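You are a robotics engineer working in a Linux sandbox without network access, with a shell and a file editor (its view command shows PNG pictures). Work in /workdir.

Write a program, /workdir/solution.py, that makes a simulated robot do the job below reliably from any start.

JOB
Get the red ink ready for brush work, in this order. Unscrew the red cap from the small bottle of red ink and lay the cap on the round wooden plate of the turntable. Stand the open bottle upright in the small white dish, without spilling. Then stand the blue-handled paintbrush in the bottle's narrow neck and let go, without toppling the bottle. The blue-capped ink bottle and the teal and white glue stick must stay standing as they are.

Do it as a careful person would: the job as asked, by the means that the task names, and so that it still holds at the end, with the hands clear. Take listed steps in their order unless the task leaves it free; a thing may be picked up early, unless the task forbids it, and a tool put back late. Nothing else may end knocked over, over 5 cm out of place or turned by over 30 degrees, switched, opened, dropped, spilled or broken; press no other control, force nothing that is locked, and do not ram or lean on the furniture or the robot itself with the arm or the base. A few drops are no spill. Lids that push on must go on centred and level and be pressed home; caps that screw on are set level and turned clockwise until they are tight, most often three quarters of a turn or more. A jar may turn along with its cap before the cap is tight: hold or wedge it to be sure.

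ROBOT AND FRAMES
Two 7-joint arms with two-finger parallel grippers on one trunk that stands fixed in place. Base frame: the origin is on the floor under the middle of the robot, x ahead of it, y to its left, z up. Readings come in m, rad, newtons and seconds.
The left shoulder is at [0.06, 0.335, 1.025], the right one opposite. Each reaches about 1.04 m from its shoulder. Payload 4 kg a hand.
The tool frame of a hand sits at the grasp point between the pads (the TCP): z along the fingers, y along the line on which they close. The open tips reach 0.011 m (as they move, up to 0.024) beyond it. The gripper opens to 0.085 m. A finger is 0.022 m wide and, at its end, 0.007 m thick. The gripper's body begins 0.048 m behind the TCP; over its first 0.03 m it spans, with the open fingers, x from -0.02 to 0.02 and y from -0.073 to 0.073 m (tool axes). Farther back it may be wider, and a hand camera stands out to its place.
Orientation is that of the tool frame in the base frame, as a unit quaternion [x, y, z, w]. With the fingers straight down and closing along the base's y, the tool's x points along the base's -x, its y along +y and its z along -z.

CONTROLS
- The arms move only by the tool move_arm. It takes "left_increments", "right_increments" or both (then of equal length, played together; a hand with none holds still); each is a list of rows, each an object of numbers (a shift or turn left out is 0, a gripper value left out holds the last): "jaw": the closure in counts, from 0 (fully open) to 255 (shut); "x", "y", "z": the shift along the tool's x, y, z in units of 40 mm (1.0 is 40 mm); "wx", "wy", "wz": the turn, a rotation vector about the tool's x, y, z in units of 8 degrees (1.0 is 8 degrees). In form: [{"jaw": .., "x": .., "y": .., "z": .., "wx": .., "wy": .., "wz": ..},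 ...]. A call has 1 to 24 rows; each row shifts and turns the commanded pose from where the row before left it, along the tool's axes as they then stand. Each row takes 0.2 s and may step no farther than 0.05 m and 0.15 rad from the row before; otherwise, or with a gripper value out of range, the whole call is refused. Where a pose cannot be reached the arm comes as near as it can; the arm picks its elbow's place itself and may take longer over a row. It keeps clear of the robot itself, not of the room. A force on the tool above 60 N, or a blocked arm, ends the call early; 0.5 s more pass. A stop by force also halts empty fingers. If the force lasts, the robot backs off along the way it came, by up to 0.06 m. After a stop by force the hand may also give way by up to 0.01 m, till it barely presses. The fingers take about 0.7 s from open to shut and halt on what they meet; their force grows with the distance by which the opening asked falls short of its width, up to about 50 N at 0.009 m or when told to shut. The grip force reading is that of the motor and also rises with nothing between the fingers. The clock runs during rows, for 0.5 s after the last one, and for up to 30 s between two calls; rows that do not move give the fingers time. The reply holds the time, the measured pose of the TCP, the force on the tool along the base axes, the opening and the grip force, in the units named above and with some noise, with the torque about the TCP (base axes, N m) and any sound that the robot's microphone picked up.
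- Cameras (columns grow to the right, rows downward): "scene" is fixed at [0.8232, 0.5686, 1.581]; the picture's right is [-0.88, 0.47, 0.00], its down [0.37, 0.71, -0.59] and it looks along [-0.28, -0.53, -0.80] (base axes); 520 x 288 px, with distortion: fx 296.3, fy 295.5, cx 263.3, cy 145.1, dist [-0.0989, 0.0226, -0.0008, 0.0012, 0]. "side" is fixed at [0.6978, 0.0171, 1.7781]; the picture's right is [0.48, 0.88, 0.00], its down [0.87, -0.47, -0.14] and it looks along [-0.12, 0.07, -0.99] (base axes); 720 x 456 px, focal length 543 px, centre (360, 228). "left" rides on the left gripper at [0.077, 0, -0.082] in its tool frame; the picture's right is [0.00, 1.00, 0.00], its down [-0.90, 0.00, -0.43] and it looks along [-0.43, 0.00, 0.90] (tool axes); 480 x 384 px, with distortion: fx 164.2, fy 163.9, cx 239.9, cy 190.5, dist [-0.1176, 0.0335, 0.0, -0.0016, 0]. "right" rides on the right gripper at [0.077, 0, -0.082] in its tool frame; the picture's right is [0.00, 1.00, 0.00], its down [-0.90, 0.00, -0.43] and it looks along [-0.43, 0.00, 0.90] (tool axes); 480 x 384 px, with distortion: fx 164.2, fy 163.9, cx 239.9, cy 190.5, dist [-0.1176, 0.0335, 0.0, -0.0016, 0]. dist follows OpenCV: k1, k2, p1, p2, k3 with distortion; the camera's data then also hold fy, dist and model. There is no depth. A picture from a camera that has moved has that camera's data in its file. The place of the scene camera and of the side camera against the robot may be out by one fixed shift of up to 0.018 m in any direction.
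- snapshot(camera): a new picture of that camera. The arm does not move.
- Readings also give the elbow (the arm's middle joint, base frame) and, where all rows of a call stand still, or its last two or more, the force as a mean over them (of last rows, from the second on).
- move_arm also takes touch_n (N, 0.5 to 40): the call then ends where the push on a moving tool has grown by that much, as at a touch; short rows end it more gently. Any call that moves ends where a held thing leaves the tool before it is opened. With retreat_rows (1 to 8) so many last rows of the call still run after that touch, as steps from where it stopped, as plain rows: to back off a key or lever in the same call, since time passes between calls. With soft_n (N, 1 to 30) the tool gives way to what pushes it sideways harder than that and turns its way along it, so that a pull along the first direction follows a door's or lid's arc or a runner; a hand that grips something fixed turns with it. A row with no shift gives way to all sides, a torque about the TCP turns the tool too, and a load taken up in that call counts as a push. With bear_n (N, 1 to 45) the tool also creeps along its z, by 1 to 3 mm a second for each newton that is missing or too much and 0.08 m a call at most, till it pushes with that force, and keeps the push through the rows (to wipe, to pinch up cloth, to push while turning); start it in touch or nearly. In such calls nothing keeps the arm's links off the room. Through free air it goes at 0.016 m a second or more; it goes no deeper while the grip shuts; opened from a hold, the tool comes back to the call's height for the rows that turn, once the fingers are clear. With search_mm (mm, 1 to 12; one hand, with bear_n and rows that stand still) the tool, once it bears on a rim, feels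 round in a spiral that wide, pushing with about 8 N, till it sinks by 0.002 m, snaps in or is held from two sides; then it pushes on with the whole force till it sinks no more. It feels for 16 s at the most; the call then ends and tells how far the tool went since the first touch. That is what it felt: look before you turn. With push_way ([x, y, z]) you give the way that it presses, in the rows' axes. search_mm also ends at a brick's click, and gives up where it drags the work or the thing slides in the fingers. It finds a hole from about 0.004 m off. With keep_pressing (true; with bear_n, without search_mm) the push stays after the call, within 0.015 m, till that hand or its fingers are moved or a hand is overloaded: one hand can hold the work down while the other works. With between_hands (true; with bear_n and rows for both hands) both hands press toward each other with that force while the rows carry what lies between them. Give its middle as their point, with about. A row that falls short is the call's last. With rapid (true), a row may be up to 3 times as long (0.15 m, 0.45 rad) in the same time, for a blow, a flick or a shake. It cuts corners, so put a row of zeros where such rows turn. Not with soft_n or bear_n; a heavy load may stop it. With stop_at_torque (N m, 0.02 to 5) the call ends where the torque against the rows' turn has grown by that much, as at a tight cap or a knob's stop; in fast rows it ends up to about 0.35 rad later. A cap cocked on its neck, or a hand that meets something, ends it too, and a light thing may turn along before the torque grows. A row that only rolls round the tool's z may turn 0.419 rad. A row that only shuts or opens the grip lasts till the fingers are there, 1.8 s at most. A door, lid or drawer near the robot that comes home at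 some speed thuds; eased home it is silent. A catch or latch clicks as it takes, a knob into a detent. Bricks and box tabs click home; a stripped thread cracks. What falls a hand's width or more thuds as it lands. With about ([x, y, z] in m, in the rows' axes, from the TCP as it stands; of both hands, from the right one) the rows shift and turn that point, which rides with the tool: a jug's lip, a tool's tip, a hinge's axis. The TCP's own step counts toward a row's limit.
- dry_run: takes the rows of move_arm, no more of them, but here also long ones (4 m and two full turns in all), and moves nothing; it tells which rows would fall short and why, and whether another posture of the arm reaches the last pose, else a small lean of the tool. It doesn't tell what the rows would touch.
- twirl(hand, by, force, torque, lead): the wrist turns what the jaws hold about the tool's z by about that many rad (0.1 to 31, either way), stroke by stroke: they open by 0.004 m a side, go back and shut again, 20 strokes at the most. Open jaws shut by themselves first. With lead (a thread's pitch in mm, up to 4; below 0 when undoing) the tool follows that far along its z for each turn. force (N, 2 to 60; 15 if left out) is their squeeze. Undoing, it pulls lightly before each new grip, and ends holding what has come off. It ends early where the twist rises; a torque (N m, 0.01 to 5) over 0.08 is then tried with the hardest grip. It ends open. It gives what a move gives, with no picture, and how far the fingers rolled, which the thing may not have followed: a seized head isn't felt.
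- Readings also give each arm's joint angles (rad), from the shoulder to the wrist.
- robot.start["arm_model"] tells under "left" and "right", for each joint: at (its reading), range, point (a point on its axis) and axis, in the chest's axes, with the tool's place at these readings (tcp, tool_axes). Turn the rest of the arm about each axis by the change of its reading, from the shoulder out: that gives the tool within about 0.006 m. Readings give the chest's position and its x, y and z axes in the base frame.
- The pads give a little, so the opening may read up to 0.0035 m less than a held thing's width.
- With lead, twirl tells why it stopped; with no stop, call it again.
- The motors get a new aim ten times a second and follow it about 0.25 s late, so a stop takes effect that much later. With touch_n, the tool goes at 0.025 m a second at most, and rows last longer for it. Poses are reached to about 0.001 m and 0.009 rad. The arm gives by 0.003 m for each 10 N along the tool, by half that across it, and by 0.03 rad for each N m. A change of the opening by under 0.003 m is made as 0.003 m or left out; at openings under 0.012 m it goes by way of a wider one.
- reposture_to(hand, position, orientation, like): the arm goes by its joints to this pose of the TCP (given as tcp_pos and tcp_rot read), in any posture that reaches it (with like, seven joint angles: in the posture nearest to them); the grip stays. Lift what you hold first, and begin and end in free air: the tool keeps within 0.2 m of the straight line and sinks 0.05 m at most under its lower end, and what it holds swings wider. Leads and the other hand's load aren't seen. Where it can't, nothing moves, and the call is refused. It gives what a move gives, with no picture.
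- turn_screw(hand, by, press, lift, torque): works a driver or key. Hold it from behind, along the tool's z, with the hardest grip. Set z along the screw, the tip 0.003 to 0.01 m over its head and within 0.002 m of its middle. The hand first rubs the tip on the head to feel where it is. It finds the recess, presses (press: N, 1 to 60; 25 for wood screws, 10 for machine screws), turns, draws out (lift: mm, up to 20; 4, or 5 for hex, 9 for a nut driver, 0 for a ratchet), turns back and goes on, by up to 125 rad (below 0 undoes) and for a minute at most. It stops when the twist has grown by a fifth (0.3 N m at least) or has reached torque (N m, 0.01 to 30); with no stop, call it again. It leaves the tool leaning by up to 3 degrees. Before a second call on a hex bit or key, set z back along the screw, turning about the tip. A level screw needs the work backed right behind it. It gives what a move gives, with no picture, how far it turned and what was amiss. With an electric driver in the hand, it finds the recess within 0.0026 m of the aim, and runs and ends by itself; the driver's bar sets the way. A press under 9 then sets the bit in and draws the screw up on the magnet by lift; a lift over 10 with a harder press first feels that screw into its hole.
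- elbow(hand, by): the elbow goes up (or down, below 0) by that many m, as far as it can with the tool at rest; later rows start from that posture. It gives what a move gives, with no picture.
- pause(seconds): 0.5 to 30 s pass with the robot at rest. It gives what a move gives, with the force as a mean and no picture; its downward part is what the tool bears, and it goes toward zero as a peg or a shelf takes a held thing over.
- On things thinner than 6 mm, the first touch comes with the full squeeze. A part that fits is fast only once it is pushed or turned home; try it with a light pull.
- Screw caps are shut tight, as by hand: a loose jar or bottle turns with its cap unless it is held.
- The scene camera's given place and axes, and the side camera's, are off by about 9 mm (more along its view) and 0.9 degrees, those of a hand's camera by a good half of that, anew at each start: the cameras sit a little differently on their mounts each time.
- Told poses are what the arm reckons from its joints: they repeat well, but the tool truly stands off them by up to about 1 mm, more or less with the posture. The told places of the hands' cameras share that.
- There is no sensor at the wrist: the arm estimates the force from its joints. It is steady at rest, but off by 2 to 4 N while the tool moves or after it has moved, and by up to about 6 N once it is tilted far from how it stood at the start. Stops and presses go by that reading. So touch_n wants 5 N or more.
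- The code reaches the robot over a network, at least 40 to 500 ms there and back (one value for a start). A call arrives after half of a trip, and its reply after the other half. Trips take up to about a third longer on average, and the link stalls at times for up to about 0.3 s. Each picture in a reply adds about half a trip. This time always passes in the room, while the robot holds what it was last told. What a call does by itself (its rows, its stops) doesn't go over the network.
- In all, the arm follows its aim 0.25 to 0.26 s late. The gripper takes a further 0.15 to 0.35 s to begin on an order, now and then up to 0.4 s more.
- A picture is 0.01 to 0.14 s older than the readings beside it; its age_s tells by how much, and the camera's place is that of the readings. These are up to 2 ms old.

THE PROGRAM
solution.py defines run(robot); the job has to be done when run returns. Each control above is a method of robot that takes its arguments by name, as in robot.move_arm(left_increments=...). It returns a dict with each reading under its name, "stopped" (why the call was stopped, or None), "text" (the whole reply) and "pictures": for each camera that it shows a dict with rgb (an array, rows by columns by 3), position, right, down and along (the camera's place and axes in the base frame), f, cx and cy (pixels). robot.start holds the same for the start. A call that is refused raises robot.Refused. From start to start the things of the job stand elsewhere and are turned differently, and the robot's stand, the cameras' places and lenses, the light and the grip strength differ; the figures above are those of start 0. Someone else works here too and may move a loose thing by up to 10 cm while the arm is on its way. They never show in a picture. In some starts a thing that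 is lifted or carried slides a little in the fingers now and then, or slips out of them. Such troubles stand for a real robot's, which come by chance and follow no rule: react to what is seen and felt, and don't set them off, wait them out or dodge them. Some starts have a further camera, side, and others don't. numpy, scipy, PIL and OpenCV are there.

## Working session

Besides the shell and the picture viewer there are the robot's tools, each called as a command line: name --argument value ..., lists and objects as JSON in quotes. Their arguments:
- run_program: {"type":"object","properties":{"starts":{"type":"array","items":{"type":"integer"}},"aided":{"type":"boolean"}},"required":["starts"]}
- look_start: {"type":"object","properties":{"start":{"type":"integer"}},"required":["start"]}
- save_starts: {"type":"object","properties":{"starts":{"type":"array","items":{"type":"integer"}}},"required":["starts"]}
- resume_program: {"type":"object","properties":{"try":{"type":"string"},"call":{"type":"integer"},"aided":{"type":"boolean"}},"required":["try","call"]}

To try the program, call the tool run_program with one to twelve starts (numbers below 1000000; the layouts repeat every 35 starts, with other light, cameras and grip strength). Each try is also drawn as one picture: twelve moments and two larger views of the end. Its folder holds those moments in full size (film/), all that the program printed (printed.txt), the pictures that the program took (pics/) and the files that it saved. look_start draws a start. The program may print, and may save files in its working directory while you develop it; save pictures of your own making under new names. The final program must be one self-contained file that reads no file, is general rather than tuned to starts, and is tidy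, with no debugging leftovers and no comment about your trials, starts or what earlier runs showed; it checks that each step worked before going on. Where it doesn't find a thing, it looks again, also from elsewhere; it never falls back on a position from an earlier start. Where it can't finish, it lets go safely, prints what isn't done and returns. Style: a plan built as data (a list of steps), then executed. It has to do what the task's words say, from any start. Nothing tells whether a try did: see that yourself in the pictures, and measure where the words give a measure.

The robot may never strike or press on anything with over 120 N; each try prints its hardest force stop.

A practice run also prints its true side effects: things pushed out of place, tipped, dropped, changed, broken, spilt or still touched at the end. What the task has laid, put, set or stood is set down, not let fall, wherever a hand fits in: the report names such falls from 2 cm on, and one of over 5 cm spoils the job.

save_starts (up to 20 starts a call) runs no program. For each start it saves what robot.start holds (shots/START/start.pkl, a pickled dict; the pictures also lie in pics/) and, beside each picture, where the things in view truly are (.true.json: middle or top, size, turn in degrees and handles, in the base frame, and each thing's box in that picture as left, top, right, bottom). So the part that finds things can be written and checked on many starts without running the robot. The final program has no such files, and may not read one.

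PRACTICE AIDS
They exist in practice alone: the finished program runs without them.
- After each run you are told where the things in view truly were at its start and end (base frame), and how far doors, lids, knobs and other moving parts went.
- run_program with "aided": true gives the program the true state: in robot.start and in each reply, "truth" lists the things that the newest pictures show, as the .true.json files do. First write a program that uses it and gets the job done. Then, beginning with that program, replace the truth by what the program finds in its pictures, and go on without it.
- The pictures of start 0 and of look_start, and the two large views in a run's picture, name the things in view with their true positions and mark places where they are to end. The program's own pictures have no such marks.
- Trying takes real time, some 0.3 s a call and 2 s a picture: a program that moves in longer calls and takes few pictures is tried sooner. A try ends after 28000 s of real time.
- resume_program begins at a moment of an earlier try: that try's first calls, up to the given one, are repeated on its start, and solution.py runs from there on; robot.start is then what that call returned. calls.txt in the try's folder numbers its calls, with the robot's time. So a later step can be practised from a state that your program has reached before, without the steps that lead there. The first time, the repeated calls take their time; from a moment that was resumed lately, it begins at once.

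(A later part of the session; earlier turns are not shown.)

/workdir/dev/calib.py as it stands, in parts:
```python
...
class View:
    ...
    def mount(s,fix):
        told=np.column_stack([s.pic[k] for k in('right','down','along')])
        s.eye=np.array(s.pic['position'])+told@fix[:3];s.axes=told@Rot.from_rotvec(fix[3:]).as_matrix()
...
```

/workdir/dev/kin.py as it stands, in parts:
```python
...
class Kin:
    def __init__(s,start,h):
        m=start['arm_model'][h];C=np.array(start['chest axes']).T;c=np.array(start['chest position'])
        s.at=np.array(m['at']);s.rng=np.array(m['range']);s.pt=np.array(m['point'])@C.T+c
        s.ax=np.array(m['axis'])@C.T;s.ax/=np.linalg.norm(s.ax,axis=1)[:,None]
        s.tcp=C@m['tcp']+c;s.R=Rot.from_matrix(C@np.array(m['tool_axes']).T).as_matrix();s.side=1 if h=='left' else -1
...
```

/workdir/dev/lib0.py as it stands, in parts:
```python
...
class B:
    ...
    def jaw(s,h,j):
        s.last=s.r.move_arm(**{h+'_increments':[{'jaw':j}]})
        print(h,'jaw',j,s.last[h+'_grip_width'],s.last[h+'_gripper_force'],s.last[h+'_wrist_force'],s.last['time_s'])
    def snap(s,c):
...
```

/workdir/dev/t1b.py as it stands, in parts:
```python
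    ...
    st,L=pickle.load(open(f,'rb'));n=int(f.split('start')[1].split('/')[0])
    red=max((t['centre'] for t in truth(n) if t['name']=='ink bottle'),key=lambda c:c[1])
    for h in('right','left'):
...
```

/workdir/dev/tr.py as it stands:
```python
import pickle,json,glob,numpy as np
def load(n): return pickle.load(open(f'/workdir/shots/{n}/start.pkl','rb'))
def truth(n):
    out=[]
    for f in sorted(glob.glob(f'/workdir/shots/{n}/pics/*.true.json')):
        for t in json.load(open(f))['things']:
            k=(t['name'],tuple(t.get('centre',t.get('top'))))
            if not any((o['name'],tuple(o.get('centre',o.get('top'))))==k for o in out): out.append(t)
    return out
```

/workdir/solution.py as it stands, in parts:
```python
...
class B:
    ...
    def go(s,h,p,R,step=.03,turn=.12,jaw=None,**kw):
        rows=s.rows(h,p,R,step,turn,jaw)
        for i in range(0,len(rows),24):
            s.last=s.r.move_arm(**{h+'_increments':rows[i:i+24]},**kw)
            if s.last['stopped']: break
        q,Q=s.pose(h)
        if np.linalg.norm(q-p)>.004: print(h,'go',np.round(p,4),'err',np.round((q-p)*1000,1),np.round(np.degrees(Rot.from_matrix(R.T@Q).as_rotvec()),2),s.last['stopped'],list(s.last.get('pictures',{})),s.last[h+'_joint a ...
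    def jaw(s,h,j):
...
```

```bash
mkdir -p /workdir/dev/src; cd /workdir/dev/src; df -h /workdir | tail -1
cat > 0_head.py <<'E'
"""Get the red ink ready for brush work.

The hand cameras are calibrated on the table's grain and find the things. The left hand
stands the closed bottle where both hands reach it, the right hand holds it, and the left
unscrews the cap and lays it on the turntable. The left hand then stands the bottle in the
dish, and the right hand stands the brush in its neck.

Lengths are in metres and angles in degrees. A pose is [x, y, z, heading, lean]: the fingers
lean from straight down toward the heading and close along a level line; the camera is on
the side of the heading. A thing's place is the middle of its foot.
"""
from collections import namedtuple
from functools import lru_cache
from itertools import product

import cv2
import numpy as np
from scipy.optimize import least_squares
from scipy.spatial import ConvexHull, cKDTree
from scipy.spatial.transform import Rotation

UP = np.array([0.0, 0.0, 1.0])

# Round things, as (radius, height) from the foot upward.
PROFILES = {
    "closed bottle": [(0.0205, 0.0), (0.0205, 0.034), (0.016, 0.046), (0.016, 0.059)],
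    "open bottle": [(0.0205, 0.0), (0.0205, 0.034), (0.0135, 0.045), (0.0135, 0.056)],
    "blue bottle": [(0.0205, 0.0), (0.0205, 0.034), (0.016, 0.046), (0.016, 0.059)],
    "cap": [(0.016, 0.0), (0.016, 0.013)],
    "dish": [(0.03, 0.0), (0.045, 0.029)],
    "plate": [(0.106, 0.031), (0.106, 0.045)],
    "glue stick": [(0.0125, 0.0), (0.0125, 0.097)],
}
CAP_SEAT = 0.046        # the cap's foot above the bottle's
NECK_TOP = 0.056
DISH_FLOOR = 0.007
PLATE_TOP = 0.045
BRUSH_LENGTH = 0.19
BRUSH_RADIUS = 0.0055
BRUSH_HEAD = 0.04       # ferrule and bristles


class Trouble(Exception):
    """A step did not go as it should; it may be tried again."""

E
cat > 1_geometry.py <<'E'

# ------------------------------------------------------------------ geometry

def unit(vector):
    return vector / np.linalg.norm(vector)


def apart(a, b):
    """Level distance between two places."""
    return float(np.linalg.norm(a[:2] - b[:2]))


def bearing(vector):
    return float(np.degrees(np.arctan2(vector[1], vector[0])))


def axes(pose):
    """The tool's axes, as columns, at one pose or at several."""
    angles = np.asarray(pose)[..., 3:] * [1, -1]
    return Rotation.from_euler("ZY", angles, degrees=True).as_matrix() * [1, -1, -1]


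def pose_with(tool_point, place, heading, lean):
    """The pose that brings a point of the tool to a place."""
    pose = np.r_[place, heading, lean]
    pose[:3] -= axes(pose) @ tool_point
    return pose


def shifted(pose, shift):
    return pose + np.r_[shift, 0, 0]


def backed(pose, distance):
    """The pose drawn back along the fingers."""
    return shifted(pose, -distance * axes(pose)[:, 2])


def between(path, step, turn):
    """Poses along a path, past its first one, at most a step and a turn apart."""
    poses = []
    for a, b in zip(path, path[1:]):
        count = max(np.linalg.norm(b[:3] - a[:3]) / step, np.linalg.norm(b[3:] - a[3:]) / turn, 1)
        poses.extend(np.linspace(a, b, int(np.ceil(count)) + 1)[1:])
    return np.array(poses)


def rings(profile, count=24):
    """Points round a round thing whose foot is at the origin."""
    angles = np.linspace(0, 2 * np.pi, count, endpoint=False)
    return np.array([(r * np.cos(a), r * np.sin(a), h) for r, h in profile for a in angles])


def hand_boxes(opening):
    """The hand's outline in the tool frame, as boxes given by their x, y and z spans."""
    gap = opening / 2
    wide = max(0.062, gap + 0.031)
    finger = [((-0.011, 0.011), (gap, gap + 0.008), (-0.016, 0.022)),
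              ((-0.014, 0.014), (gap, gap + 0.024), (-0.03, -0.014))]
    return finger + [(x, (-y[1], -y[0]), z) for x, y, z in finger] + [
        ((-0.02, 0.02), (-wide, wide), (-0.09, -0.03)),
        ((-0.037, 0.037), (-0.037, 0.037), (-0.13, -0.08)),
        ((-0.052, -0.037), (-0.017, 0.017), (-0.12, -0.08)),
        ((0.04, 0.092), (-0.015, 0.015), (-0.113, -0.076)),
        ((-0.04, 0.08), (-0.045, 0.045), (-0.175, -0.13)),
        ((-0.042, 0.042), (-0.042, 0.042), (-0.35, -0.175))]


@lru_cache(maxsize=None)
def hand_points(opening_mm):
    """Points on the hand's outline in the tool frame."""
    points = []
    for box in hand_boxes(opening_mm / 1000):
        spacing = 0.012 if box[2][1] > -0.1 else 0.024
        ticks = [np.linspace(low, high, int((high - low) / spacing) + 2) for low, high in box]
        points += [p for p in product(*ticks) if any(v in span for v, span in zip(p, box))]
    return np.array(points)


def placed(points, poses):
    """Points of the tool in the base frame, for all the poses together."""
    poses = np.atleast_2d(poses)
    return (points @ axes(poses).transpose(0, 2, 1) + poses[:, None, :3]).reshape(-1, 3)

E
cat > 3_arm.py <<'E'

# ------------------------------------------------------------------ arms

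# What a hand holds: its grip width, and its foot (a brush's tip) and outline in the tool frame.
Load = namedtuple("Load", "name width foot points")

WRIST = np.array([0.0, 0.0, -0.31])
WRIST_RANGE = (0.335, 0.715)    # from the shoulder
FULL_OPENING = 0.085


class Arm:
    """One arm, moved by poses. The two arms share one dict of the newest readings."""

    def __init__(self, robot, readings, name):
        self.robot, self.readings, self.name = robot, readings, name
        self.side = 1 if name == "left" else -1
        model = readings["arm_model"][name]
        chest = np.array(readings["chest axes"]).T
        self.shoulder = readings["chest position"] + chest @ model["point"][1]
        self.heading = np.degrees(model["at"][6]) * model["axis"][6][2]
        self.load = None

    def read(self, key):
        return np.array(self.readings[f"{self.name}_{key}"])

    @property
    def place(self):
        return self.read("tcp_pos")

    @property
    def frame(self):
        return Rotation.from_quat(self.read("tcp_rot")).as_matrix()

    @property
    def opening(self):
        return float(self.read("grip_width"))

    @property
    def pose(self):
        x, y, z = self.frame.T
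        turn = (bearing(y) + 90 - self.heading + 180) % 360 - 180
        return np.r_[self.place, self.heading + turn, np.degrees(np.arctan2(x[2], -z[2]))]

    def outline(self, opening=None):
        """The hand and its load in the tool frame."""
        points = hand_points(round(1000 * (self.opening if opening is None else opening)))
        return points if self.load is None else np.r_[points, self.load.points]

    def rows(self, poses):
        place, frame, rows = self.place, self.frame, []
        for pose in poses:
            shift = frame.T @ (pose[:3] - place) / 0.04
            turn = Rotation.from_matrix(frame.T @ axes(pose)).as_rotvec(degrees=True) / 8
            rows.append(dict(zip(("x", "y", "z", "wx", "wy", "wz"), np.r_[shift, turn].tolist())))
            place, frame = pose[:3], axes(pose)
        return rows

    def spans(self, poses):
        """Whether the arm's length suits all these poses."""
        lengths = np.linalg.norm(placed(WRIST[None], poses) - self.shoulder, axis=1)
        return WRIST_RANGE[0] <= lengths.min() and lengths.max() <= WRIST_RANGE[1]

    def can_follow(self, path):
        rows = self.rows(between([self.pose, *path], 0.2, 35))
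        try:
            reply = self.robot.dry_run(**{f"{self.name}_increments": rows})
        except self.robot.Refused:
            return False
        return "every row is in reach" in reply["text"]

    def play(self, rows, **options):
        """Runs rows and tells whether they were stopped."""
        reply = self.robot.move_arm(**{f"{self.name}_increments": rows}, **options)
        self.readings.update(reply)
        return bool(reply["stopped"])

    def check_load(self):
        if self.load is not None and self.opening < 0.6 * self.load.width:
            name, self.load = self.load.name, None
            raise Trouble(f"the {name} slipped out of the {self.name} hand")

    def move(self, *path, step=0.03, touch=None):
        """Follows a path. With touch (N) it stops at a contact, and tells whether it did."""
        poses = between([self.pose, *path], step, 7)
        options = {"touch_n": touch} if touch else {}
        for first in range(0, len(poses), 24):
            part = poses[first:first + 24]
            stopped = self.play(self.rows(part), **options)
            self.heading = part[len(part) // 2, 3]
            self.check_load()
            if stopped and touch:
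                return True
            if stopped or np.linalg.norm(self.place - part[-1, :3]) > 0.012:
                raise Trouble(f"the {self.name} hand did not get where it was sent")
        return False

    def settle(self, pose):
        """Goes to a pose nearby, to within a millimetre."""
        if np.linalg.norm(self.place - pose[:3]) > 0.001:
            self.move(pose, step=0.01)

    def open(self, opening):
        self.load = None
        if abs(self.opening - opening) > 0.002:
            self.play([{"jaw": round(255 * (1 - opening / FULL_OPENING))}])

    def shut(self):
        """Shuts the fingers and tells the width of what they hold."""
        self.play([{"jaw": 255}])
        return self.opening

    def hold(self, name, foot, points):
        """Notes what the fingers hold, by its foot and outline in the base frame."""
        self.load = Load(name, self.opening, (foot - self.place) @ self.frame,
                         (points - self.place) @ self.frame)

    def feel_down(self, pose, sure):
        """Lowers the hand toward a pose till it touches. A touch higher than `sure` above
        the pose counts only if it comes twice. Tells how far above the pose it touched."""
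        last = None
        for _ in range(6):
            if not self.move(pose, step=0.003, touch=5):
                return None
            height = self.place[2] - pose[2]
            if height < sure or (last is not None and last - height < 0.002):
                return height
            last = height
            self.move(shifted(pose, (height + 0.004) * UP))
        return last

E
```

```text
/dev/vda        252G  1.7G   80G   3% /
```

```bash
cd /workdir/dev/src
python3 - <<'E'
s=open('3_arm.py').read()
i=s.index('    def feel_down')
s=s[:i]+'''    def feel_toward(self, pose, sure):
        """Moves toward a pose till the hand touches, and tells how far short of it that was.
        A touch more than `sure` short counts only if it comes twice."""
        way, last = unit(self.place - pose[:3]), None
        for _ in range(6):
            if not self.move(pose, step=0.003, touch=5):
                return 0.0
            short = float((self.place - pose[:3]) @ way)
            if short < sure or (last is not None and last - short < 0.002):
                break
            last = short
            self.move(shifted(pose, (short + 0.004) * way))
        return short

'''
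open('3_arm.py','w').write(s)
E
cat > 4_job.py <<'E'

# ------------------------------------------------------------------ the room and ways through it

# One way to do something: its cost, the poses that it needs and the least gap that it leaves.
Option = namedtuple("Option", "cost poses gap")

ROOMY = 0.018           # a gap that is wide enough
TIGHT = 0.003           # the least gap that will do
CAMERA = np.array([0.077, 0.0, -0.082])

# Poses of the left hand, with heights above the table; the right hand's are mirrored.
PARKED = (0.45, 0.42, 0.27, 0, 20)
LOOKOUTS = [(0.60, 0.16, 0.19, -180, 0), (0.64, 0.14, 0.17, -90, 0), (0.66, 0.06, 0.16, -35, 45),
            (0.66, 0.15, 0.18, 0, 20), (0.70, 0.27, 0.17, 25, 35)]


class Job:
    """What is known of the room, and how the hands look and move in it."""

    def __init__(self, robot):
        self.robot = robot
        readings = dict(robot.start)
        self.left, self.right = Arm(robot, readings, "left"), Arm(robot, readings, "right")
        self.mounts = {}        # each hand camera's correction
        self.table = table_height([View(readings["pictures"][name])
                                   for name in ("left", "right", "scene")], 0.6, 0.92)
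        self.things = {}        # places by name; for the brush, its tip and its end
        self.ground = []        # points known to lie over the table
        self.checked = False

    def other(self, arm):
        return self.right if arm is self.left else self.left

    def held(self, name):
        return any(arm.load and arm.load.name == name for arm in (self.left, self.right))

    def station(self, arm, pose):
        return np.array(pose) * [1, arm.side, 1, arm.side, 1] + [0, 0, self.table, 0, 0]

    # -- room

    def gap(self, points, skip=()):
        """The least distance from these points to the things that stand or lie about."""
        posts = []
        for name, place in self.things.items():
            if name in skip or self.held(name):
                continue
            if name == "brush":
                posts += [(x, y, 0.008, z + 0.006) for x, y, z in np.linspace(*place, 14)]
            else:
                posts += [(*place[:2], max(r0, r1), place[2] + h1)
                          for (r0, _), (r1, h1) in zip(PROFILES[name], PROFILES[name][1:])]
        least = 0.05
        for x, y, radius, top in posts:
            near = points[points[:, 2] < top + least]
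            if len(near):
                out, above = np.hypot(near[:, 0] - x, near[:, 1] - y) - radius, near[:, 2] - top
                corner = (out > 0) & (above > 0)
                least = min(least, np.where(corner, np.hypot(out, above), np.maximum(out, above)).min())
        return float(least)

    def room(self, arm, poses):
        """The least gap that a hand and its load leave to the things, the table and the other hand."""
        other = self.other(arm)
        points = placed(arm.outline(), poses)
        to_hand = cKDTree(placed(other.outline(), other.pose)).query(points, distance_upper_bound=0.06)[0]
        return min(self.gap(points), points[:, 2].min() - self.table, to_hand.min() - 0.005)

    def choose(self, arm, options, what):
        """The poses of the roomiest option within reach; among roomy ones, of the cheapest."""
        fit = sorted((o for o in options if o.gap > TIGHT),
                     key=lambda o: o.cost - 200 * min(o.gap, ROOMY))
        for option in fit[:40]:
            if arm.can_follow(option.poses):
                return option.poses
        raise Trouble(f"the {arm.name} hand has no room or no reach {what}")

    def travel(self, arm, goal):
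        """Goes to a pose round or over whatever is in the way. A load stays low and goes slowly."""
        start = arm.pose
        ends = min(self.room(arm, start), self.room(arm, goal))
        across = np.cross(unit(goal[:3] - start[:3] + [1e-6, 0, 0]), UP)
        routes = [[goal]]
        for lift, swerve in product((0, 0.02, 0.05, 0.1, 0.15), (0, 0.04, -0.04, 0.08, -0.08, 0.14, -0.14)):
            top = max(start[2], goal[2]) + lift
            a, b = shifted(start, (top - start[2]) * UP), shifted(goal, (top - goal[2]) * UP)
            routes.append([a, shifted((a + b) / 2, swerve * across), b, goal])

        def cost(route):
            corners = np.array([start, *route])[:, :3]
            length = np.linalg.norm(np.diff(corners, axis=0), axis=1).sum()
            return length + (5 * corners[:, 2].max() if arm.load else 0)

        routes.sort(key=cost)
        for margin in (ROOMY, ROOMY / 2, TIGHT):
            for route in routes:
                poses = between([start, *route], 0.012, 6)
                if self.room(arm, poses) >= min(margin, ends - 0.002) and arm.can_follow(route):
                    arm.move(*route, step=0.015 if arm.load else 0.03)
                    arm.settle(goal)
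                    return
        raise Trouble(f"the {arm.name} hand finds no free way")

    def park(self, arm):
        goal = self.station(arm, PARKED)
        if np.linalg.norm(arm.place - goal[:3]) > 0.02:
            self.travel(arm, goal)

    def rise(self, arm):
        """Lifts an empty hand straight up till it is above the things."""
        height = self.table + 0.15 - arm.place[2]
        if height > 0:
            arm.move(shifted(arm.pose, height * UP))

    # -- looking

    def look(self, arm):
        picture = self.robot.snapshot(camera=arm.name)["pictures"][arm.name]
        return View(picture, self.mounts.get(arm.name))

    def watch(self, arm, target, heading, slant, distance):
        """Looks at a point from about that heading, slant from the vertical and distance."""
        options = []
        for turn, tip, back in product(range(-60, 61, 15), (-20, -10, 0, 10), (0, 0.04, 0.08)):
            way = axes([0, 0, 0, heading + turn, slant + tip])[:, 2]
            pose = pose_with(CAMERA, target - (distance + back) * way, heading + turn, slant + tip + 10)
            if arm.spans(pose):
                cost = abs(turn) / 60 + abs(tip) / 40 + back * 6
                options.append(Option(cost, [pose], self.room(arm, pose) - 0.012))
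        self.travel(arm, self.choose(arm, options, "to look")[0])
        return self.look(arm)

    def toward(self, arm, place):
        return bearing(place - arm.shoulder)

    def middle(self, name):
        return np.atleast_2d(self.things[name]).mean(axis=0)

    def note(self, name, view):
        """Looks for a thing in a picture, keeps its place and tells whether it was there."""
        found = self.find(name, view)
        if found is not None:
            self.things[name] = found
        return found is not None

    def find(self, name, view):
        raise NotImplementedError

    def refresh(self, view):
        """Keeps up with the things that are only in the way."""
        for name in list(self.things):
            if not self.held(name):
                self.note(name, view)

    def seek(self, name, arm):
        """Looks for a thing where it was, then all over the table, with each hand that is free."""
        for seeker in (arm, self.other(arm)):
            if seeker.load:
                continue
            self.rise(seeker)
            if not self.other(seeker).load:
                self.rise(self.other(seeker))
                self.park(self.other(seeker))
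            for lookout in [None] * (name in self.things) + LOOKOUTS[::-1]:
                try:
                    if lookout is None:
                        place = self.middle(name)
                        view = self.watch(seeker, place, self.toward(seeker, place), 20, 0.26)
                    else:
                        self.travel(seeker, self.station(seeker, lookout))
                        view = self.look(seeker)
                except Trouble:
                    continue
                if self.note(name, view):
                    if seeker is not arm:
                        self.park(seeker)
                    return
        raise Trouble(f"the {name} is nowhere to be seen")

    def stays(self, name, arm, within):
        """Looks from where the hand is. True if the thing is still within that much of its place."""
        before = self.things[name]
        view = self.look(arm)
        self.refresh(view)
        return self.note(name, view) and np.abs(self.things[name] - before).max() < within

E
cat > 5_steps.py <<'E'

# ------------------------------------------------------------------ taking and setting down

# How a thing is gripped: the tool's z that comes to the thing's axis, the height there, the
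# opening on the way in, the widths that a good grip reads, and the leans, the best one first.
Grip = namedtuple("Grip", "depth height opening widths leans")

BY_CAP = Grip(0.0185, 0.052, 0.052, (0.028, 0.035), (25, 15, 35, 45))
BY_BODY = Grip(0.0175, 0.02, 0.06, (0.037, 0.044), (20, 10, 28, 36, 44))
FROM_SIDE = Grip(0.011, 0.021, 0.064, (0.037, 0.044), (66,))
LOOSE_CAP = Grip(0.0185, 0.006, 0.052, (0.01, 0.035), (10, 0, 20, 30))
BY_HANDLE = Grip(0.0185, 0.0, 0.026, (0.005, 0.013), (35, 25, 45))

STANDOFF = 0.075
STROKE = 60
PITCH = 0.003
BRUSH_GRIP = 0.115      # from the tip
BRUSH_LEAN = 4          # away from the hand, so that it comes to rest on the far side


def grip_pose(grip, place, heading, lean):
    return pose_with(grip.depth * UP, place + grip.height * UP, heading, lean)


def grip_option(job, arm, name, grip, pose, cost):
    poses = [backed(pose, STANDOFF), pose]
    if not arm.spans(poses):
        return Option(cost, poses, -1)
    swept = placed(arm.outline(grip.opening), np.linspace(*poses, 4))
    return Option(cost, poses, job.gap(swept, skip=[name]))


def from_above(job, arm, name, grip, goal):
    """Grips from above, best those whose lean also lets the hand reach a goal."""
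    place = job.things[name]
    for (rank, lean), turn in product(enumerate(grip.leans), range(-60, 61, 10)):
        pose = grip_pose(grip, place, job.toward(arm, place) + turn, lean)
        later = grip_pose(grip, goal, job.toward(arm, goal), lean - 4)
        cost = 0.2 * rank + abs(turn) / 120 + (0 if arm.spans(later) else 5)
        yield grip_option(job, arm, name, grip, pose, cost)


def close_in(job, arm, name, grip, options, aim):
    """Brings the open fingers near a thing, looking on the way, and gives the pose to grip it.
    aim gives that pose for the thing's newest place and a chosen pose."""
    for _ in range(5):
        hover, pose = job.choose(arm, options(), f"to take the {name}")
        job.travel(arm, hover)
        arm.open(grip.opening)
        if job.stays(name, arm, 0.012):
            pose = aim(pose)
            touched = arm.move(backed(pose, 0.035), step=0.01, touch=10)
            if not touched and job.stays(name, arm, 0.006):
                return aim(pose)
            arm.move(hover)
        job.seek(name, arm)
    raise Trouble(f"the {name} does not stay where it is seen")


def squeeze(arm, name, grip):
    """Shuts the fingers; if they don't hold the thing, they open and draw back."""
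    if not grip.widths[0] < arm.shut() < grip.widths[1]:
        arm.open(grip.opening)
        arm.move(backed(arm.pose, STANDOFF))
        raise Trouble(f"the {arm.name} hand missed the {name}")


def take(job, arm, name, grip, options):
    """Grips a round thing where it stands."""
    pose = close_in(job, arm, name, grip, options,
                    lambda chosen: grip_pose(grip, job.things[name], *chosen[3:]))
    arm.settle(backed(pose, 0.035))
    if arm.feel_toward(pose, 0.003) > 0.005:
        arm.move(backed(pose, STANDOFF))
        raise Trouble(f"the {arm.name} hand met something on its way to the {name}")
    squeeze(arm, name, grip)
    job.note(name, job.look(arm))
    foot, closing = job.things[name], arm.frame[:, 1]
    foot = foot - closing * ((foot - arm.place) @ closing)
    job.things[name] = foot
    arm.hold(name, foot, foot + rings(PROFILES[name]))


def lift(arm, height):
    arm.move(shifted(arm.pose, height * UP), step=0.008)


def set_down(job, arm, places, base, rise, opening):
    """Carries the load to the best of the places, sets it down and lets go. places() gives
    (cost, place) pairs on the thing named base, or on the table if that is None."""
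    load, lean = arm.load, arm.pose[4]

    def options():
        for (cost, place), turn in product(places(), range(-70, 71, 10)):
            pose = pose_with(load.foot, place, job.toward(arm, place) + turn, lean)
            poses = [shifted(pose, rise * UP), pose]
            if arm.spans(poses):
                gap = job.gap(placed(arm.outline(opening), poses), skip=[base])
                yield Option(cost + abs(pose[3] - arm.pose[3]) / 120, poses, gap)

    for _ in range(5):
        hover, pose = job.choose(arm, options(), f"to set the {load.name} down")
        planned = job.things.get(base)
        job.travel(arm, hover)
        if base is None:
            break
        if job.stays(base, arm, 0.012):
            pose = shifted(pose, job.things[base] - planned)
            break
        if job.things[base] is planned:
            job.seek(base, job.other(arm))
            job.park(job.other(arm))
    else:
        raise Trouble(f"the {base} does not stay where it is seen")
    arm.settle(shifted(pose, rise * UP))
    above = arm.feel_toward(shifted(pose, -0.008 * UP), 0.012) - 0.008
    if not -0.008 < above < 0.015:
        arm.move(shifted(pose, rise * UP), step=0.008)
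        raise Trouble(f"the {load.name} did not come to rest where it should")
    job.things[load.name] = pose[:3] + axes(pose) @ load.foot
    arm.open(opening)
    lift(arm, STANDOFF)
    if not job.stays(load.name, arm, 0.008):
        job.seek(load.name, arm)


# ------------------------------------------------------------------ the steps

def survey(job):
    """Calibrates both hand cameras and finds the things."""
    job.travel(job.left, job.station(job.left, (*PARKED[:3], *LOOKOUTS[0][3:])))
    views = []
    for arm in (job.right, job.left):
        own = []
        for lookout in LOOKOUTS:
            job.travel(arm, job.station(arm, lookout))
            own.append(job.look(arm))
        views += own
        job.park(arm)
    for name in ("closed bottle", "blue bottle", "glue stick", "dish", "plate", "brush"):
        for view in views:
            job.note(name, view)
    job.ground += [*job.things["brush"], *(job.things["plate"] + rings([(0.07, 0)], 8))]
    for name in ("closed bottle", "blue bottle", "glue stick", "dish"):
        job.ground += [*(job.things[name] + rings(PROFILES[name][:1], 8))]


def surveyed(job):
    return bool(job.ground)


def turning_pose(place, heading):
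    return grip_pose(BY_CAP, place, heading, 0)


def holds(job, place):
    """The right hand's holds on a bottle at this place that leave the left hand room to turn the cap."""
    left, name = job.left, "closed bottle"
    if not left.spans([turning_pose(place + 0.01 * unit(place - left.shoulder), 0)]):
        return
    for heading in range(0, 101, 10):
        pose = grip_pose(FROM_SIDE, place, heading, FROM_SIDE.leans[0])
        option = grip_option(job, job.right, name, FROM_SIDE, pose, abs(heading - 45) / 100)
        if option.gap > TIGHT:
            turning = [turning_pose(place, heading + turn) for turn in (-STROKE / 2, 0, STROKE / 2)]
            gap = job.gap(placed(hand_points(round(1000 * BY_CAP.opening)), turning), skip=[name])
            yield option._replace(gap=min(option.gap, gap))


def free_spots(job, name, radius):
    """Places on the table that keep clear of the other things."""
    hull = ConvexHull(np.array(job.ground)[:, :2])
    low, high = hull.min_bound, hull.max_bound
    for x, y in product(np.arange(low[0], high[0], 0.012), np.arange(low[1], high[1], 0.012)):
        place = np.array([x, y, job.table])
        if (hull.equations @ [x, y, 1]).max() < -0.01 and job.gap(place[None], skip=[name]) > radius + 0.02:
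            yield place


def work_spot(job):
    """The best place for the bottle while it is opened."""
    here = job.things["closed bottle"]
    rated = [(option.cost + 2 * apart(place, here) - 200 * min(option.gap, ROOMY), place)
             for place in free_spots(job, "closed bottle", 0.0205)
             for option in holds(job, place) if option.gap > 2 * TIGHT]
    if not rated:
        raise Trouble("there is no place where both hands reach the bottle")
    return min(rated, key=lambda pair: pair[0])[1]


def bring_bottle(job):
    """Stands the closed bottle where both hands can work on it."""
    left, name = job.left, "closed bottle"
    job.park(job.right)
    if not left.load:
        spot = work_spot(job)
        take(job, left, name, BY_CAP, lambda: from_above(job, left, name, BY_CAP, spot))
        lift(left, 0.015)
    spot = work_spot(job)
    set_down(job, left, lambda: [(0, spot)], None, 0.015, BY_CAP.opening)


def bottle_at_hand(job):
    if "open bottle" in job.things or job.right.load:
        return True
    return not job.left.load and any(o.gap > TIGHT for o in holds(job, job.things["closed bottle"]))


def cap_is_loose(job, pose):
    """Pulls a little on the cap. If it still holds, the other hand comes along."""
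    before = job.right.place[2]
    for pull in (0.004, 0.01):
        job.left.move(shifted(pose, pull * UP), step=0.002)
        if job.right.place[2] - before > 0.0007:
            job.left.move(pose, step=0.002)
            return False
    return True


def unscrew_cap(job):
    """The right hand holds the bottle while the left turns the cap off, stroke by stroke."""
    left, right, name = job.left, job.right, "closed bottle"
    if not right.load:
        job.park(left)
        take(job, right, name, FROM_SIDE, lambda: holds(job, job.things[name]))
    heading, foot = right.pose[3], job.things[name]
    pose = turning_pose(foot, heading - STROKE / 2)
    job.travel(left, shifted(pose, 0.09 * UP))
    left.open(BY_CAP.opening)
    job.look(left)
    left.move(shifted(pose, 0.025 * UP))
    if left.feel_toward(pose, 0.003) > 0.005:
        raise Trouble("the left hand met something on its way to the cap")
    for stroke in range(20):
        squeeze(left, "cap", BY_CAP)
        climb = PITCH * STROKE / 360 if stroke < 8 else 0
        pose = pose + [0, 0, climb, STROKE, 0]
        left.move(pose)
        if cap_is_loose(job, pose):
            break
        left.open(0.041)
        pose = pose - [0, 0, 0, STROKE, 0]
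        left.move(pose)
    else:
        raise Trouble("the cap does not come off")
    cap = left.place - (BY_CAP.depth + BY_CAP.height - CAP_SEAT) * UP
    left.hold("cap", cap, cap + rings(PROFILES["cap"]))
    job.things["cap"], job.things["open bottle"] = cap, job.things.pop(name)
    right.load = right.load._replace(name="open bottle")
    lift(left, 0.025)
    right.open(FROM_SIDE.opening)
    right.move(backed(right.pose, STANDOFF))
    job.park(right)


def bottle_open(job):
    return "open bottle" in job.things


def lay_cap(job):
    left = job.left

    def places():
        offsets = np.r_[[np.zeros(3)], rings([(0.03, 0), (0.055, 0)], 6)]
        return [(20 * np.linalg.norm(o), job.things["plate"] + PLATE_TOP * UP + o) for o in offsets]

    job.park(job.right)
    if not left.load:
        take(job, left, "cap", LOOSE_CAP, lambda: from_above(job, left, "cap", LOOSE_CAP, places()[0][1]))
        lift(left, 0.03)
    set_down(job, left, places, "plate", 0.02, LOOSE_CAP.opening)


def cap_on_plate(job):
    cap, plate = job.things["cap"], job.things["plate"]
    return not job.held("cap") and apart(cap, plate) < 0.09 and abs(cap[2] - plate[2] - PLATE_TOP) < 0.01


def stand_bottle(job):
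    left, name = job.left, "open bottle"
    job.park(job.right)
    if not left.load:
        take(job, left, name, BY_BODY, lambda: from_above(job, left, name, BY_BODY, job.things["dish"]))
        lift(left, 0.02)
    set_down(job, left, lambda: [(0, job.things["dish"] + DISH_FLOOR * UP)], "dish", 0.034, 0.047)


def bottle_in_dish(job):
    return not job.held("open bottle") and apart(job.things["open bottle"], job.things["dish"]) < 0.008


def hold_brush(arm, brush):
    arm.hold("brush", brush[0], np.linspace(*brush, 20))


def take_brush(job):
    """Grips the lying brush by its handle, with its tip on the camera's side."""
    right = job.right

    def aim(chosen):
        tip, end = job.things["brush"]
        heading = chosen[3] + (bearing(tip - end) - chosen[3] + 180) % 360 - 180
        return grip_pose(BY_HANDLE, tip + BRUSH_GRIP * unit(end - tip), heading, chosen[4])

    def options():
        return [grip_option(job, right, "brush", BY_HANDLE, aim([0, 0, 0, 20, lean]), 0.2 * rank)
                for rank, lean in enumerate(BY_HANDLE.leans)]

    pose = close_in(job, right, "brush", BY_HANDLE, options, aim)
    right.move(shifted(pose, 0.018 * UP), step=0.01)
    short = right.feel_toward(shifted(pose, -0.006 * UP), 0.014)
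    if short > 0.015:
        right.move(backed(pose, STANDOFF))
        raise Trouble("the right hand met something on its way to the brush")
    lift(right, 0.0012)
    squeeze(right, "brush", BY_HANDLE)
    hold_brush(right, job.things["brush"])
    lift(right, 0.03)


def dip_pose(arm, neck, heading, depth):
    """The pose that has the held brush on a line through the neck, its tip that deep inside."""
    way = unit(arm.load.foot - arm.load.points[-1])
    lean = BRUSH_LEAN - np.degrees(np.arctan2(way[0], way[2]))
    return pose_with(arm.load.foot - depth * way, neck, heading, lean)


def stand_brush(job):
    left, right, name = job.left, job.right, "open bottle"
    if not right.load:
        job.park(left)
        take_brush(job)

    def neck():
        return job.things[name] + NECK_TOP * UP

    def options():
        for heading in range(-210, -79, 10):
            poses = [dip_pose(right, neck(), heading, depth) for depth in (-0.025, 0.05)]
            if right.spans(poses):
                swept = placed(hand_points(40), [*poses, backed(poses[1], STANDOFF)])
                yield Option(abs(heading + 150) / 100, poses, job.gap(swept))

    hover = job.choose(right, options(), "to bring the brush to the bottle")[0]
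    heading = hover[3]
    job.travel(right, hover)
    job.watch(left, neck() + 0.03 * UP, heading + 90, 40, 0.24)
    for _ in range(4):
        view = job.look(left)
        job.note(name, view)
        job.stays(name, right, 0.012)
        hold_brush(right, job.find_held(view, right))
        hover = dip_pose(right, neck(), heading, -0.025)
        if np.linalg.norm(hover[:3] - right.place) < 0.003 and abs(hover[4] - right.pose[4]) < 2:
            break
        job.travel(right, hover)
    right.settle(hover)
    short = right.feel_toward(dip_pose(right, neck(), heading, 0.062), 0.02)
    tip, end = job.find_held(job.look(left), right)
    miss = np.linalg.norm(np.cross(neck() - tip, unit(end - tip)))
    if short > 0.028 or miss > 0.01:
        right.move(hover, step=0.006)
        raise Trouble("the brush did not go into the neck")
    right.open(0.016)
    right.open(0.036)
    right.move(backed(right.pose, STANDOFF + 0.01), step=0.012)
    job.things["brush"] = np.array([tip, end])
    view = job.look(left)
    job.note("brush", view)


def brush_in_bottle(job):
    tip, end = job.things["brush"]
    return not job.held("brush") and end[2] - tip[2] > 0.12 and apart(tip, job.things["open bottle"]) < 0.03


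def withdraw(job):
    for arm in (job.left, job.right):
        job.park(arm)
    job.checked = True


# ------------------------------------------------------------------ the plan

Step = namedtuple("Step", "what do done tries")

PLAN = [
    Step("find the things", survey, surveyed, 2),
    Step("stand the red ink where both hands reach it", bring_bottle, bottle_at_hand, 5),
    Step("unscrew the red cap", unscrew_cap, bottle_open, 4),
    Step("lay the cap on the turntable's plate", lay_cap, cap_on_plate, 5),
    Step("stand the open bottle in the dish", stand_bottle, bottle_in_dish, 5),
    Step("stand the brush in the bottle's neck", stand_brush, brush_in_bottle, 6),
    Step("draw the hands back and check the work", withdraw, lambda job: job.checked, 3),
]


def regroup(job):
    """After trouble, brings the empty hands up out of the way."""
    for arm in (job.left, job.right):
        if not arm.load:
            job.rise(arm)


def run(robot):
    job = Job(robot)
    tries = {step: step.tries for step in PLAN}
    while True:
        step = next((step for step in PLAN if not step.done(job)), None)
        if step is None:
            print("The job is done.")
            return
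        if not tries[step]:
            break
        tries[step] -= 1
        try:
            step.do(job)
        except (Trouble, robot.Refused) as trouble:
            print(f"While trying to {step.what}: {trouble}.")
            regroup(job)
    print("Not done: " + "; ".join(later.what for later in PLAN[PLAN.index(step):]) + ".")
E
cat > 2_vision.py <<'E'

# ------------------------------------------------------------------ pictures

class View:
    """A picture with its camera, corrected by a mount's shift and turn in the camera's axes."""

    def __init__(self, picture, mount=None):
        self.picture = picture
        self.rgb = np.asarray(picture["rgb"])
        self.lens = np.array([[picture["f"], 0, picture["cx"]],
                              [0, picture.get("fy", picture["f"]), picture["cy"]], [0, 0, 1.0]])
        self.dist = np.array(picture.get("dist", np.zeros(5)), float)
        self.correct(np.zeros(6) if mount is None else mount)

    def correct(self, mount):
        told = np.column_stack([self.picture[key] for key in ("right", "down", "along")])
        self.eye = self.picture["position"] + told @ mount[:3]
        self.axes = told @ Rotation.from_rotvec(mount[3:]).as_matrix()

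    def project(self, points):
        local = (points - self.eye) @ self.axes
        depth = np.maximum(local[..., 2], 1e-4)
        x, y = local[..., 0] / depth, local[..., 1] / depth
        k1, k2, p1, p2, k3 = self.dist
        r2 = x * x + y * y
        radial = 1 + k1 * r2 + k2 * r2 ** 2 + k3 * r2 ** 3
        u = x * radial + 2 * p1 * x * y + p2 * (r2 + 2 * x * x)
        v = y * radial + p1 * (r2 + 2 * y * y) + 2 * p2 * x * y
        return np.clip(np.stack([u, v], -1) * self.lens.diagonal()[:2] + self.lens[:2, 2], -1e4, 1e4)

    def sample(self, image, points):
        """An image's values where a 2-D array of points shows; 0 outside the picture."""
        pixels = self.project(points).astype(np.float32)
        return cv2.remap(image, pixels[..., 0], pixels[..., 1], cv2.INTER_LINEAR)


def grid(xs, ys, z):
    return np.stack(np.broadcast_arrays(xs[:, None], ys[None, :], z), -1)


def blur(image, sigma):
    return cv2.GaussianBlur(image, (0, 0), sigma)


def table_height(views, low, high):
    """The height of the level plane on which the views agree best."""
    xs, ys = np.arange(0.55, 0.95, 0.004), np.arange(-0.45, 0.45, 0.004)
    layers = []
    for view in views:
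        light = np.log(view.rgb.astype(np.float32) + 10)
        layers.append(np.dstack([light[..., 0] - light[..., 2], view.rgb.max(axis=2) > 90]).astype(np.float32))

    def agreement(z):
        details = []
        for view, layer in zip(views, layers):
            tint, lit = cv2.split(view.sample(layer, grid(xs, ys, z)))
            lit = (cv2.erode(lit, np.ones((3, 3))) > 0.9).astype(np.float32)
            fine, coarse = (blur(tint * lit, s) / (blur(lit, s) + 1e-4) for s in (2, 10))
            detail = ((fine - coarse) * lit).ravel()
            details.append(detail / (np.linalg.norm(detail) + 1e-9))
        return np.linalg.norm(np.sum(details, axis=0))

    return float(max(np.arange(low, high, 0.005), key=agreement))

E
cat > ../hook_aided.py <<'E'


# ---------------- development hook (truth in place of vision, logging)
import pickle, sys, traceback
np.set_printoptions(suppress=True, precision=4, linewidth=200)
LOG = []
_S = {}
def _caller():
    f = sys._getframe(2); out = []
    while f and f.f_code.co_name != 'run':
        out.append(f.f_code.co_name); f = f.f_back
    return '<'.join(out)
def _look(self, arm):
    reply = self.robot.snapshot(camera=arm.name)
    pic = reply["pictures"][arm.name]
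    v = View(pic, self.mounts.get(arm.name)); v.truth = reply.get('truth')
    small = dict(pic); small['rgb'] = cv2.imencode('.png', np.asarray(pic['rgb']))[1]
    LOG.append(dict(hand=arm.name, pic=small, truth=v.truth, who=_caller(), place=arm.place, frame=arm.frame, opening=arm.opening,
                    things={k: np.array(x) for k, x in self.things.items()}, load=None if not arm.load else tuple(arm.load),
                    other=(self.other(arm).pose, self.other(arm).opening, None if not self.other(arm).load else tuple(self.other(arm).load))))
    _track(v.truth, len(LOG) - 1, _caller())
    return v
Job.look = _look
def _ids(truth):
    out = {}
    for kind, names in (('ink bottle', ('red', 'blue')), ('ink bottle cap', ('cap', 'bluecap'))):
        L = [t for t in truth if t['name'] == kind]
        if names[0] not in _S: 
            if len(L) == 2: L.sort(key=lambda t: -t['centre'][1]); out.update(zip(names, L))
            continue
        d = lambda t, n: np.linalg.norm(np.subtract(t['centre'], _S[n]['centre']))
        if len(L) == 2: L.sort(key=lambda t: d(t, names[1])); out[names[1]], out[names[0]] = L
        elif L: out[names[1] if d(L[0], names[1]) < .01 else names[0]] = L[0]
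    for t in truth:
        k = {'mixing dish': 'dish', 'ink brush': 'brush', 'glue stick': 'glue stick', 'turntable plate': 'plate'}.get(t['name'])
        if k: out[k] = t
    return out
def _track(truth, n, who):
    if truth is None: return
    I = _ids(truth); LOG[-1]['ids'] = I
    for k, t in I.items():
        if k in _S and k != 'bluecap' and (np.abs(np.subtract(t['centre'], _S[k]['centre'])).max() > .0015 or abs(t.get('tilt', 0) - _S[k].get('tilt', 0)) > 2):
            print('   T', n, who[:40], k, t['centre'], t.get('yaw'), t.get('tilt'))
        _S[k] = t
def _brush(t, hint=None):
    c = np.array(t['centre']); a = np.radians(t['yaw'] + 90); b = np.radians(t['tilt'])
    d = np.array([np.cos(a), np.sin(a), 0.])
    return np.array([c + .095 * d, c - .095 * d])
def _find(self, name, view):
    I = _ids(view.truth)
    key = {'closed bottle': 'red', 'open bottle': 'red', 'blue bottle': 'blue'}.get(name, name)
    if key not in I: return None
    t = I[key]; c = np.array(t['centre'])
    if name == 'brush':
        if 45 < t['tilt'] < 135: return _brush(t)
        neck = self.things['open bottle'] + NECK_TOP * UP; d = unit(c - neck)
        return np.array([c - .095 * d, c + .095 * d])
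    return c - UP * {'red': .028, 'blue': .028, 'cap': .0065, 'dish': .015, 'plate': .038, 'glue stick': .048}[key]
Job.find = _find
def _find_held(self, view, arm):
    t = _ids(view.truth).get('brush'); tip, end = (arm.place + arm.frame @ p for p in (arm.load.foot, arm.load.points[-1]))
    off = np.array(t['centre']) - (tip + end) / 2
    print('   held brush off', off, t['tilt'])
    return np.array([tip + off, end + off])
Job.find_held = _find_held
_th = table_height
def table_height(views, low, high):
    print('table', _th(views, low, high)); return .75
_play = Arm.play
def _play2(self, rows, **o):
    r = _play(self, rows, **o)
    if r: print('   stop', self.name, _caller()[:60], self.place, self.read('wrist_force'), self.readings['stopped'][:90])
    return r
Arm.play = _play2
_shut = Arm.shut
def _shut2(self):
    w = _shut(self); print('   shut', self.name, w, self.pose.round(4), self.read('wrist_force'), self.readings['time_s']); return w
Arm.shut = _shut2
_loose = cap_is_loose
def cap_is_loose(job, pose):
    before = job.right.place[2]; f = job.left.read('wrist_force')
    for pull in (0.004, 0.01):
        job.left.move(shifted(pose, pull * UP), step=0.002)
        print('   pull', pull, round(job.right.place[2] - before, 4), f, job.left.read('wrist_force'))
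        if job.right.place[2] - before > 0.0007:
            job.left.move(pose, step=0.002)
            return False
    return True
_run = run
def run(robot):
    _S.update(_ids(robot.start['truth']))
    try: _run(robot)
    except Exception: print(traceback.format_exc())
    finally: pickle.dump(LOG, open('log.pkl', 'wb'))
E
cat > ../build.sh <<'E'
#!/bin/bash
cd /workdir/dev
cat src/[0-9]_*.py > core.py
if [ -n "$1" ]; then cat core.py hook_$1.py > ../solution.py; else cp core.py ../solution.py; fi
python3 -c "import ast;ast.parse(open('/workdir/solution.py').read())"
E
chmod +x ../build.sh; ../build.sh aided
cd /workdir; cat > dev/feas.py <<'E'
import sys,time; sys.path.insert(0,'dev')
from core import *
import core
from tr import load,truth
class R:
    Refused=RuntimeError
    def dry_run(s,**k): return {'text':'every row is in reach'}
core.table_height=lambda *a:.75
def mk(n):
    r=R();r.start=load(n);j=Job(r);T=truth(n);g=lambda nm:[np.r_[t['centre'][:2],.75] for t in T if t['name']==nm]
    b=sorted(g('ink bottle'),key=lambda c:-c[1]);red=b[0]
    j.things={'closed bottle':red,'blue bottle':b[1],'dish':g('mixing dish')[0],'glue stick':g('glue stick')[0],'plate':red+[-.07,.38,0],
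      'brush':np.array([red+[.045,-.21,.005],red+[-.145,-.21,.005]])}
    j.ground+=[*j.things["brush"], *(j.things["plate"] + rings([(0.07, 0)], 8))]
    for name in ("closed bottle", "blue bottle", "glue stick", "dish"): j.ground += [*(j.things[name] + rings(PROFILES[name][:1], 8))]
    return j
if __name__=='__main__':
  for n in range(35):
    j=mk(n);t=time.time()
    try:
        s=work_spot(j);o=min(holds(j,s),key=lambda o:o.cost-200*min(o.gap,ROOMY))
        print(n,s.round(3)[:2],o.poses[1][3],round(o.gap,3),round(time.time()-t,1),end=' | ')
    except Trouble as e: print(n,e)
E
python3 dev/feas.py
```

```text
0 [ 0.635 -0.056] 50.0 0.043 1.6 | 1 [0.669 0.006] 40.0 0.032 2.8 | 2 [ 0.659 -0.02 ] 40.0 0.039 1.3 | 3 [ 0.659 -0.02 ] 40.0 0.023 1.3 | 4 [0.673 0.004] 40.0 0.05 2.1 | 5 [ 0.649 -0.032] 50.0 0.023 0.9 | 6 [ 0.659 -0.02 ] 40.0 0.023 1.8 | 7 [0.671 0.006] 40.0 0.022 2.4 | 8 [ 0.635 -0.058] 50.0 0.046 0.6 | 9 [ 0.659 -0.02 ] 40.0 0.05 3.5 | 10 [ 0.587 -0.078] 60.0 0.023 1.2 | 11 [ 0.621 -0.068] 50.0 0.022 1.6 | 12 [ 0.635 -0.056] 50.0 0.026 0.8 | 13 [0.671 0.006] 40.0 0.019 4.3 | 14 [ 0.613 -0.082] 50.0 0.018 0.9 | 15 [ 0.668 -0.008] 40.0 0.05 2.5 | 16 [0.682 0.018] 40.0 0.05 5.0 | 17 [ 0.635 -0.058] 50.0 0.05 1.6 | 18 [ 0.659 -0.02 ] 40.0 0.019 1.1 | 19 [ 0.635 -0.058] 50.0 0.027 0.6 | 20 [ 0.635 -0.058] 50.0 0.029 1.2 | 21 [ 0.661 -0.02 ] 40.0 0.019 1.4 | 22 [ 0.659 -0.02 ] 40.0 0.05 2.0 | 23 [0.678 0.018] 40.0 0.05 4.1 | 24 [ 0.654 -0.032] 40.0 0.05 2.8 | 25 [ 0.635 -0.058] 50.0 0.05 1.3 | 26 [0.599 0.11 ] 30.0 0.023 0.6 | 27 [0.683 0.03 ] 40.0 0.025 1.0 | 28 [ 0.659 -0.02 ] 40.0 0.05 2.0 | 29 [0.675 0.006] 40.0 0.028 3.5 | 30 [0.682 0.03 ] 40.0 0.047 3.0 | 31 [ 0.635 -0.058] 50.0 0.031 0.7 | 32 [ 0.609 -0.094] 60.0 0.023 0.9 | 33 [ 0.621 -0.082] 50.0 0.025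 0.9 | 34 [ 0.659 -0.02 ] 40.0 0.05 2.8 | 
```

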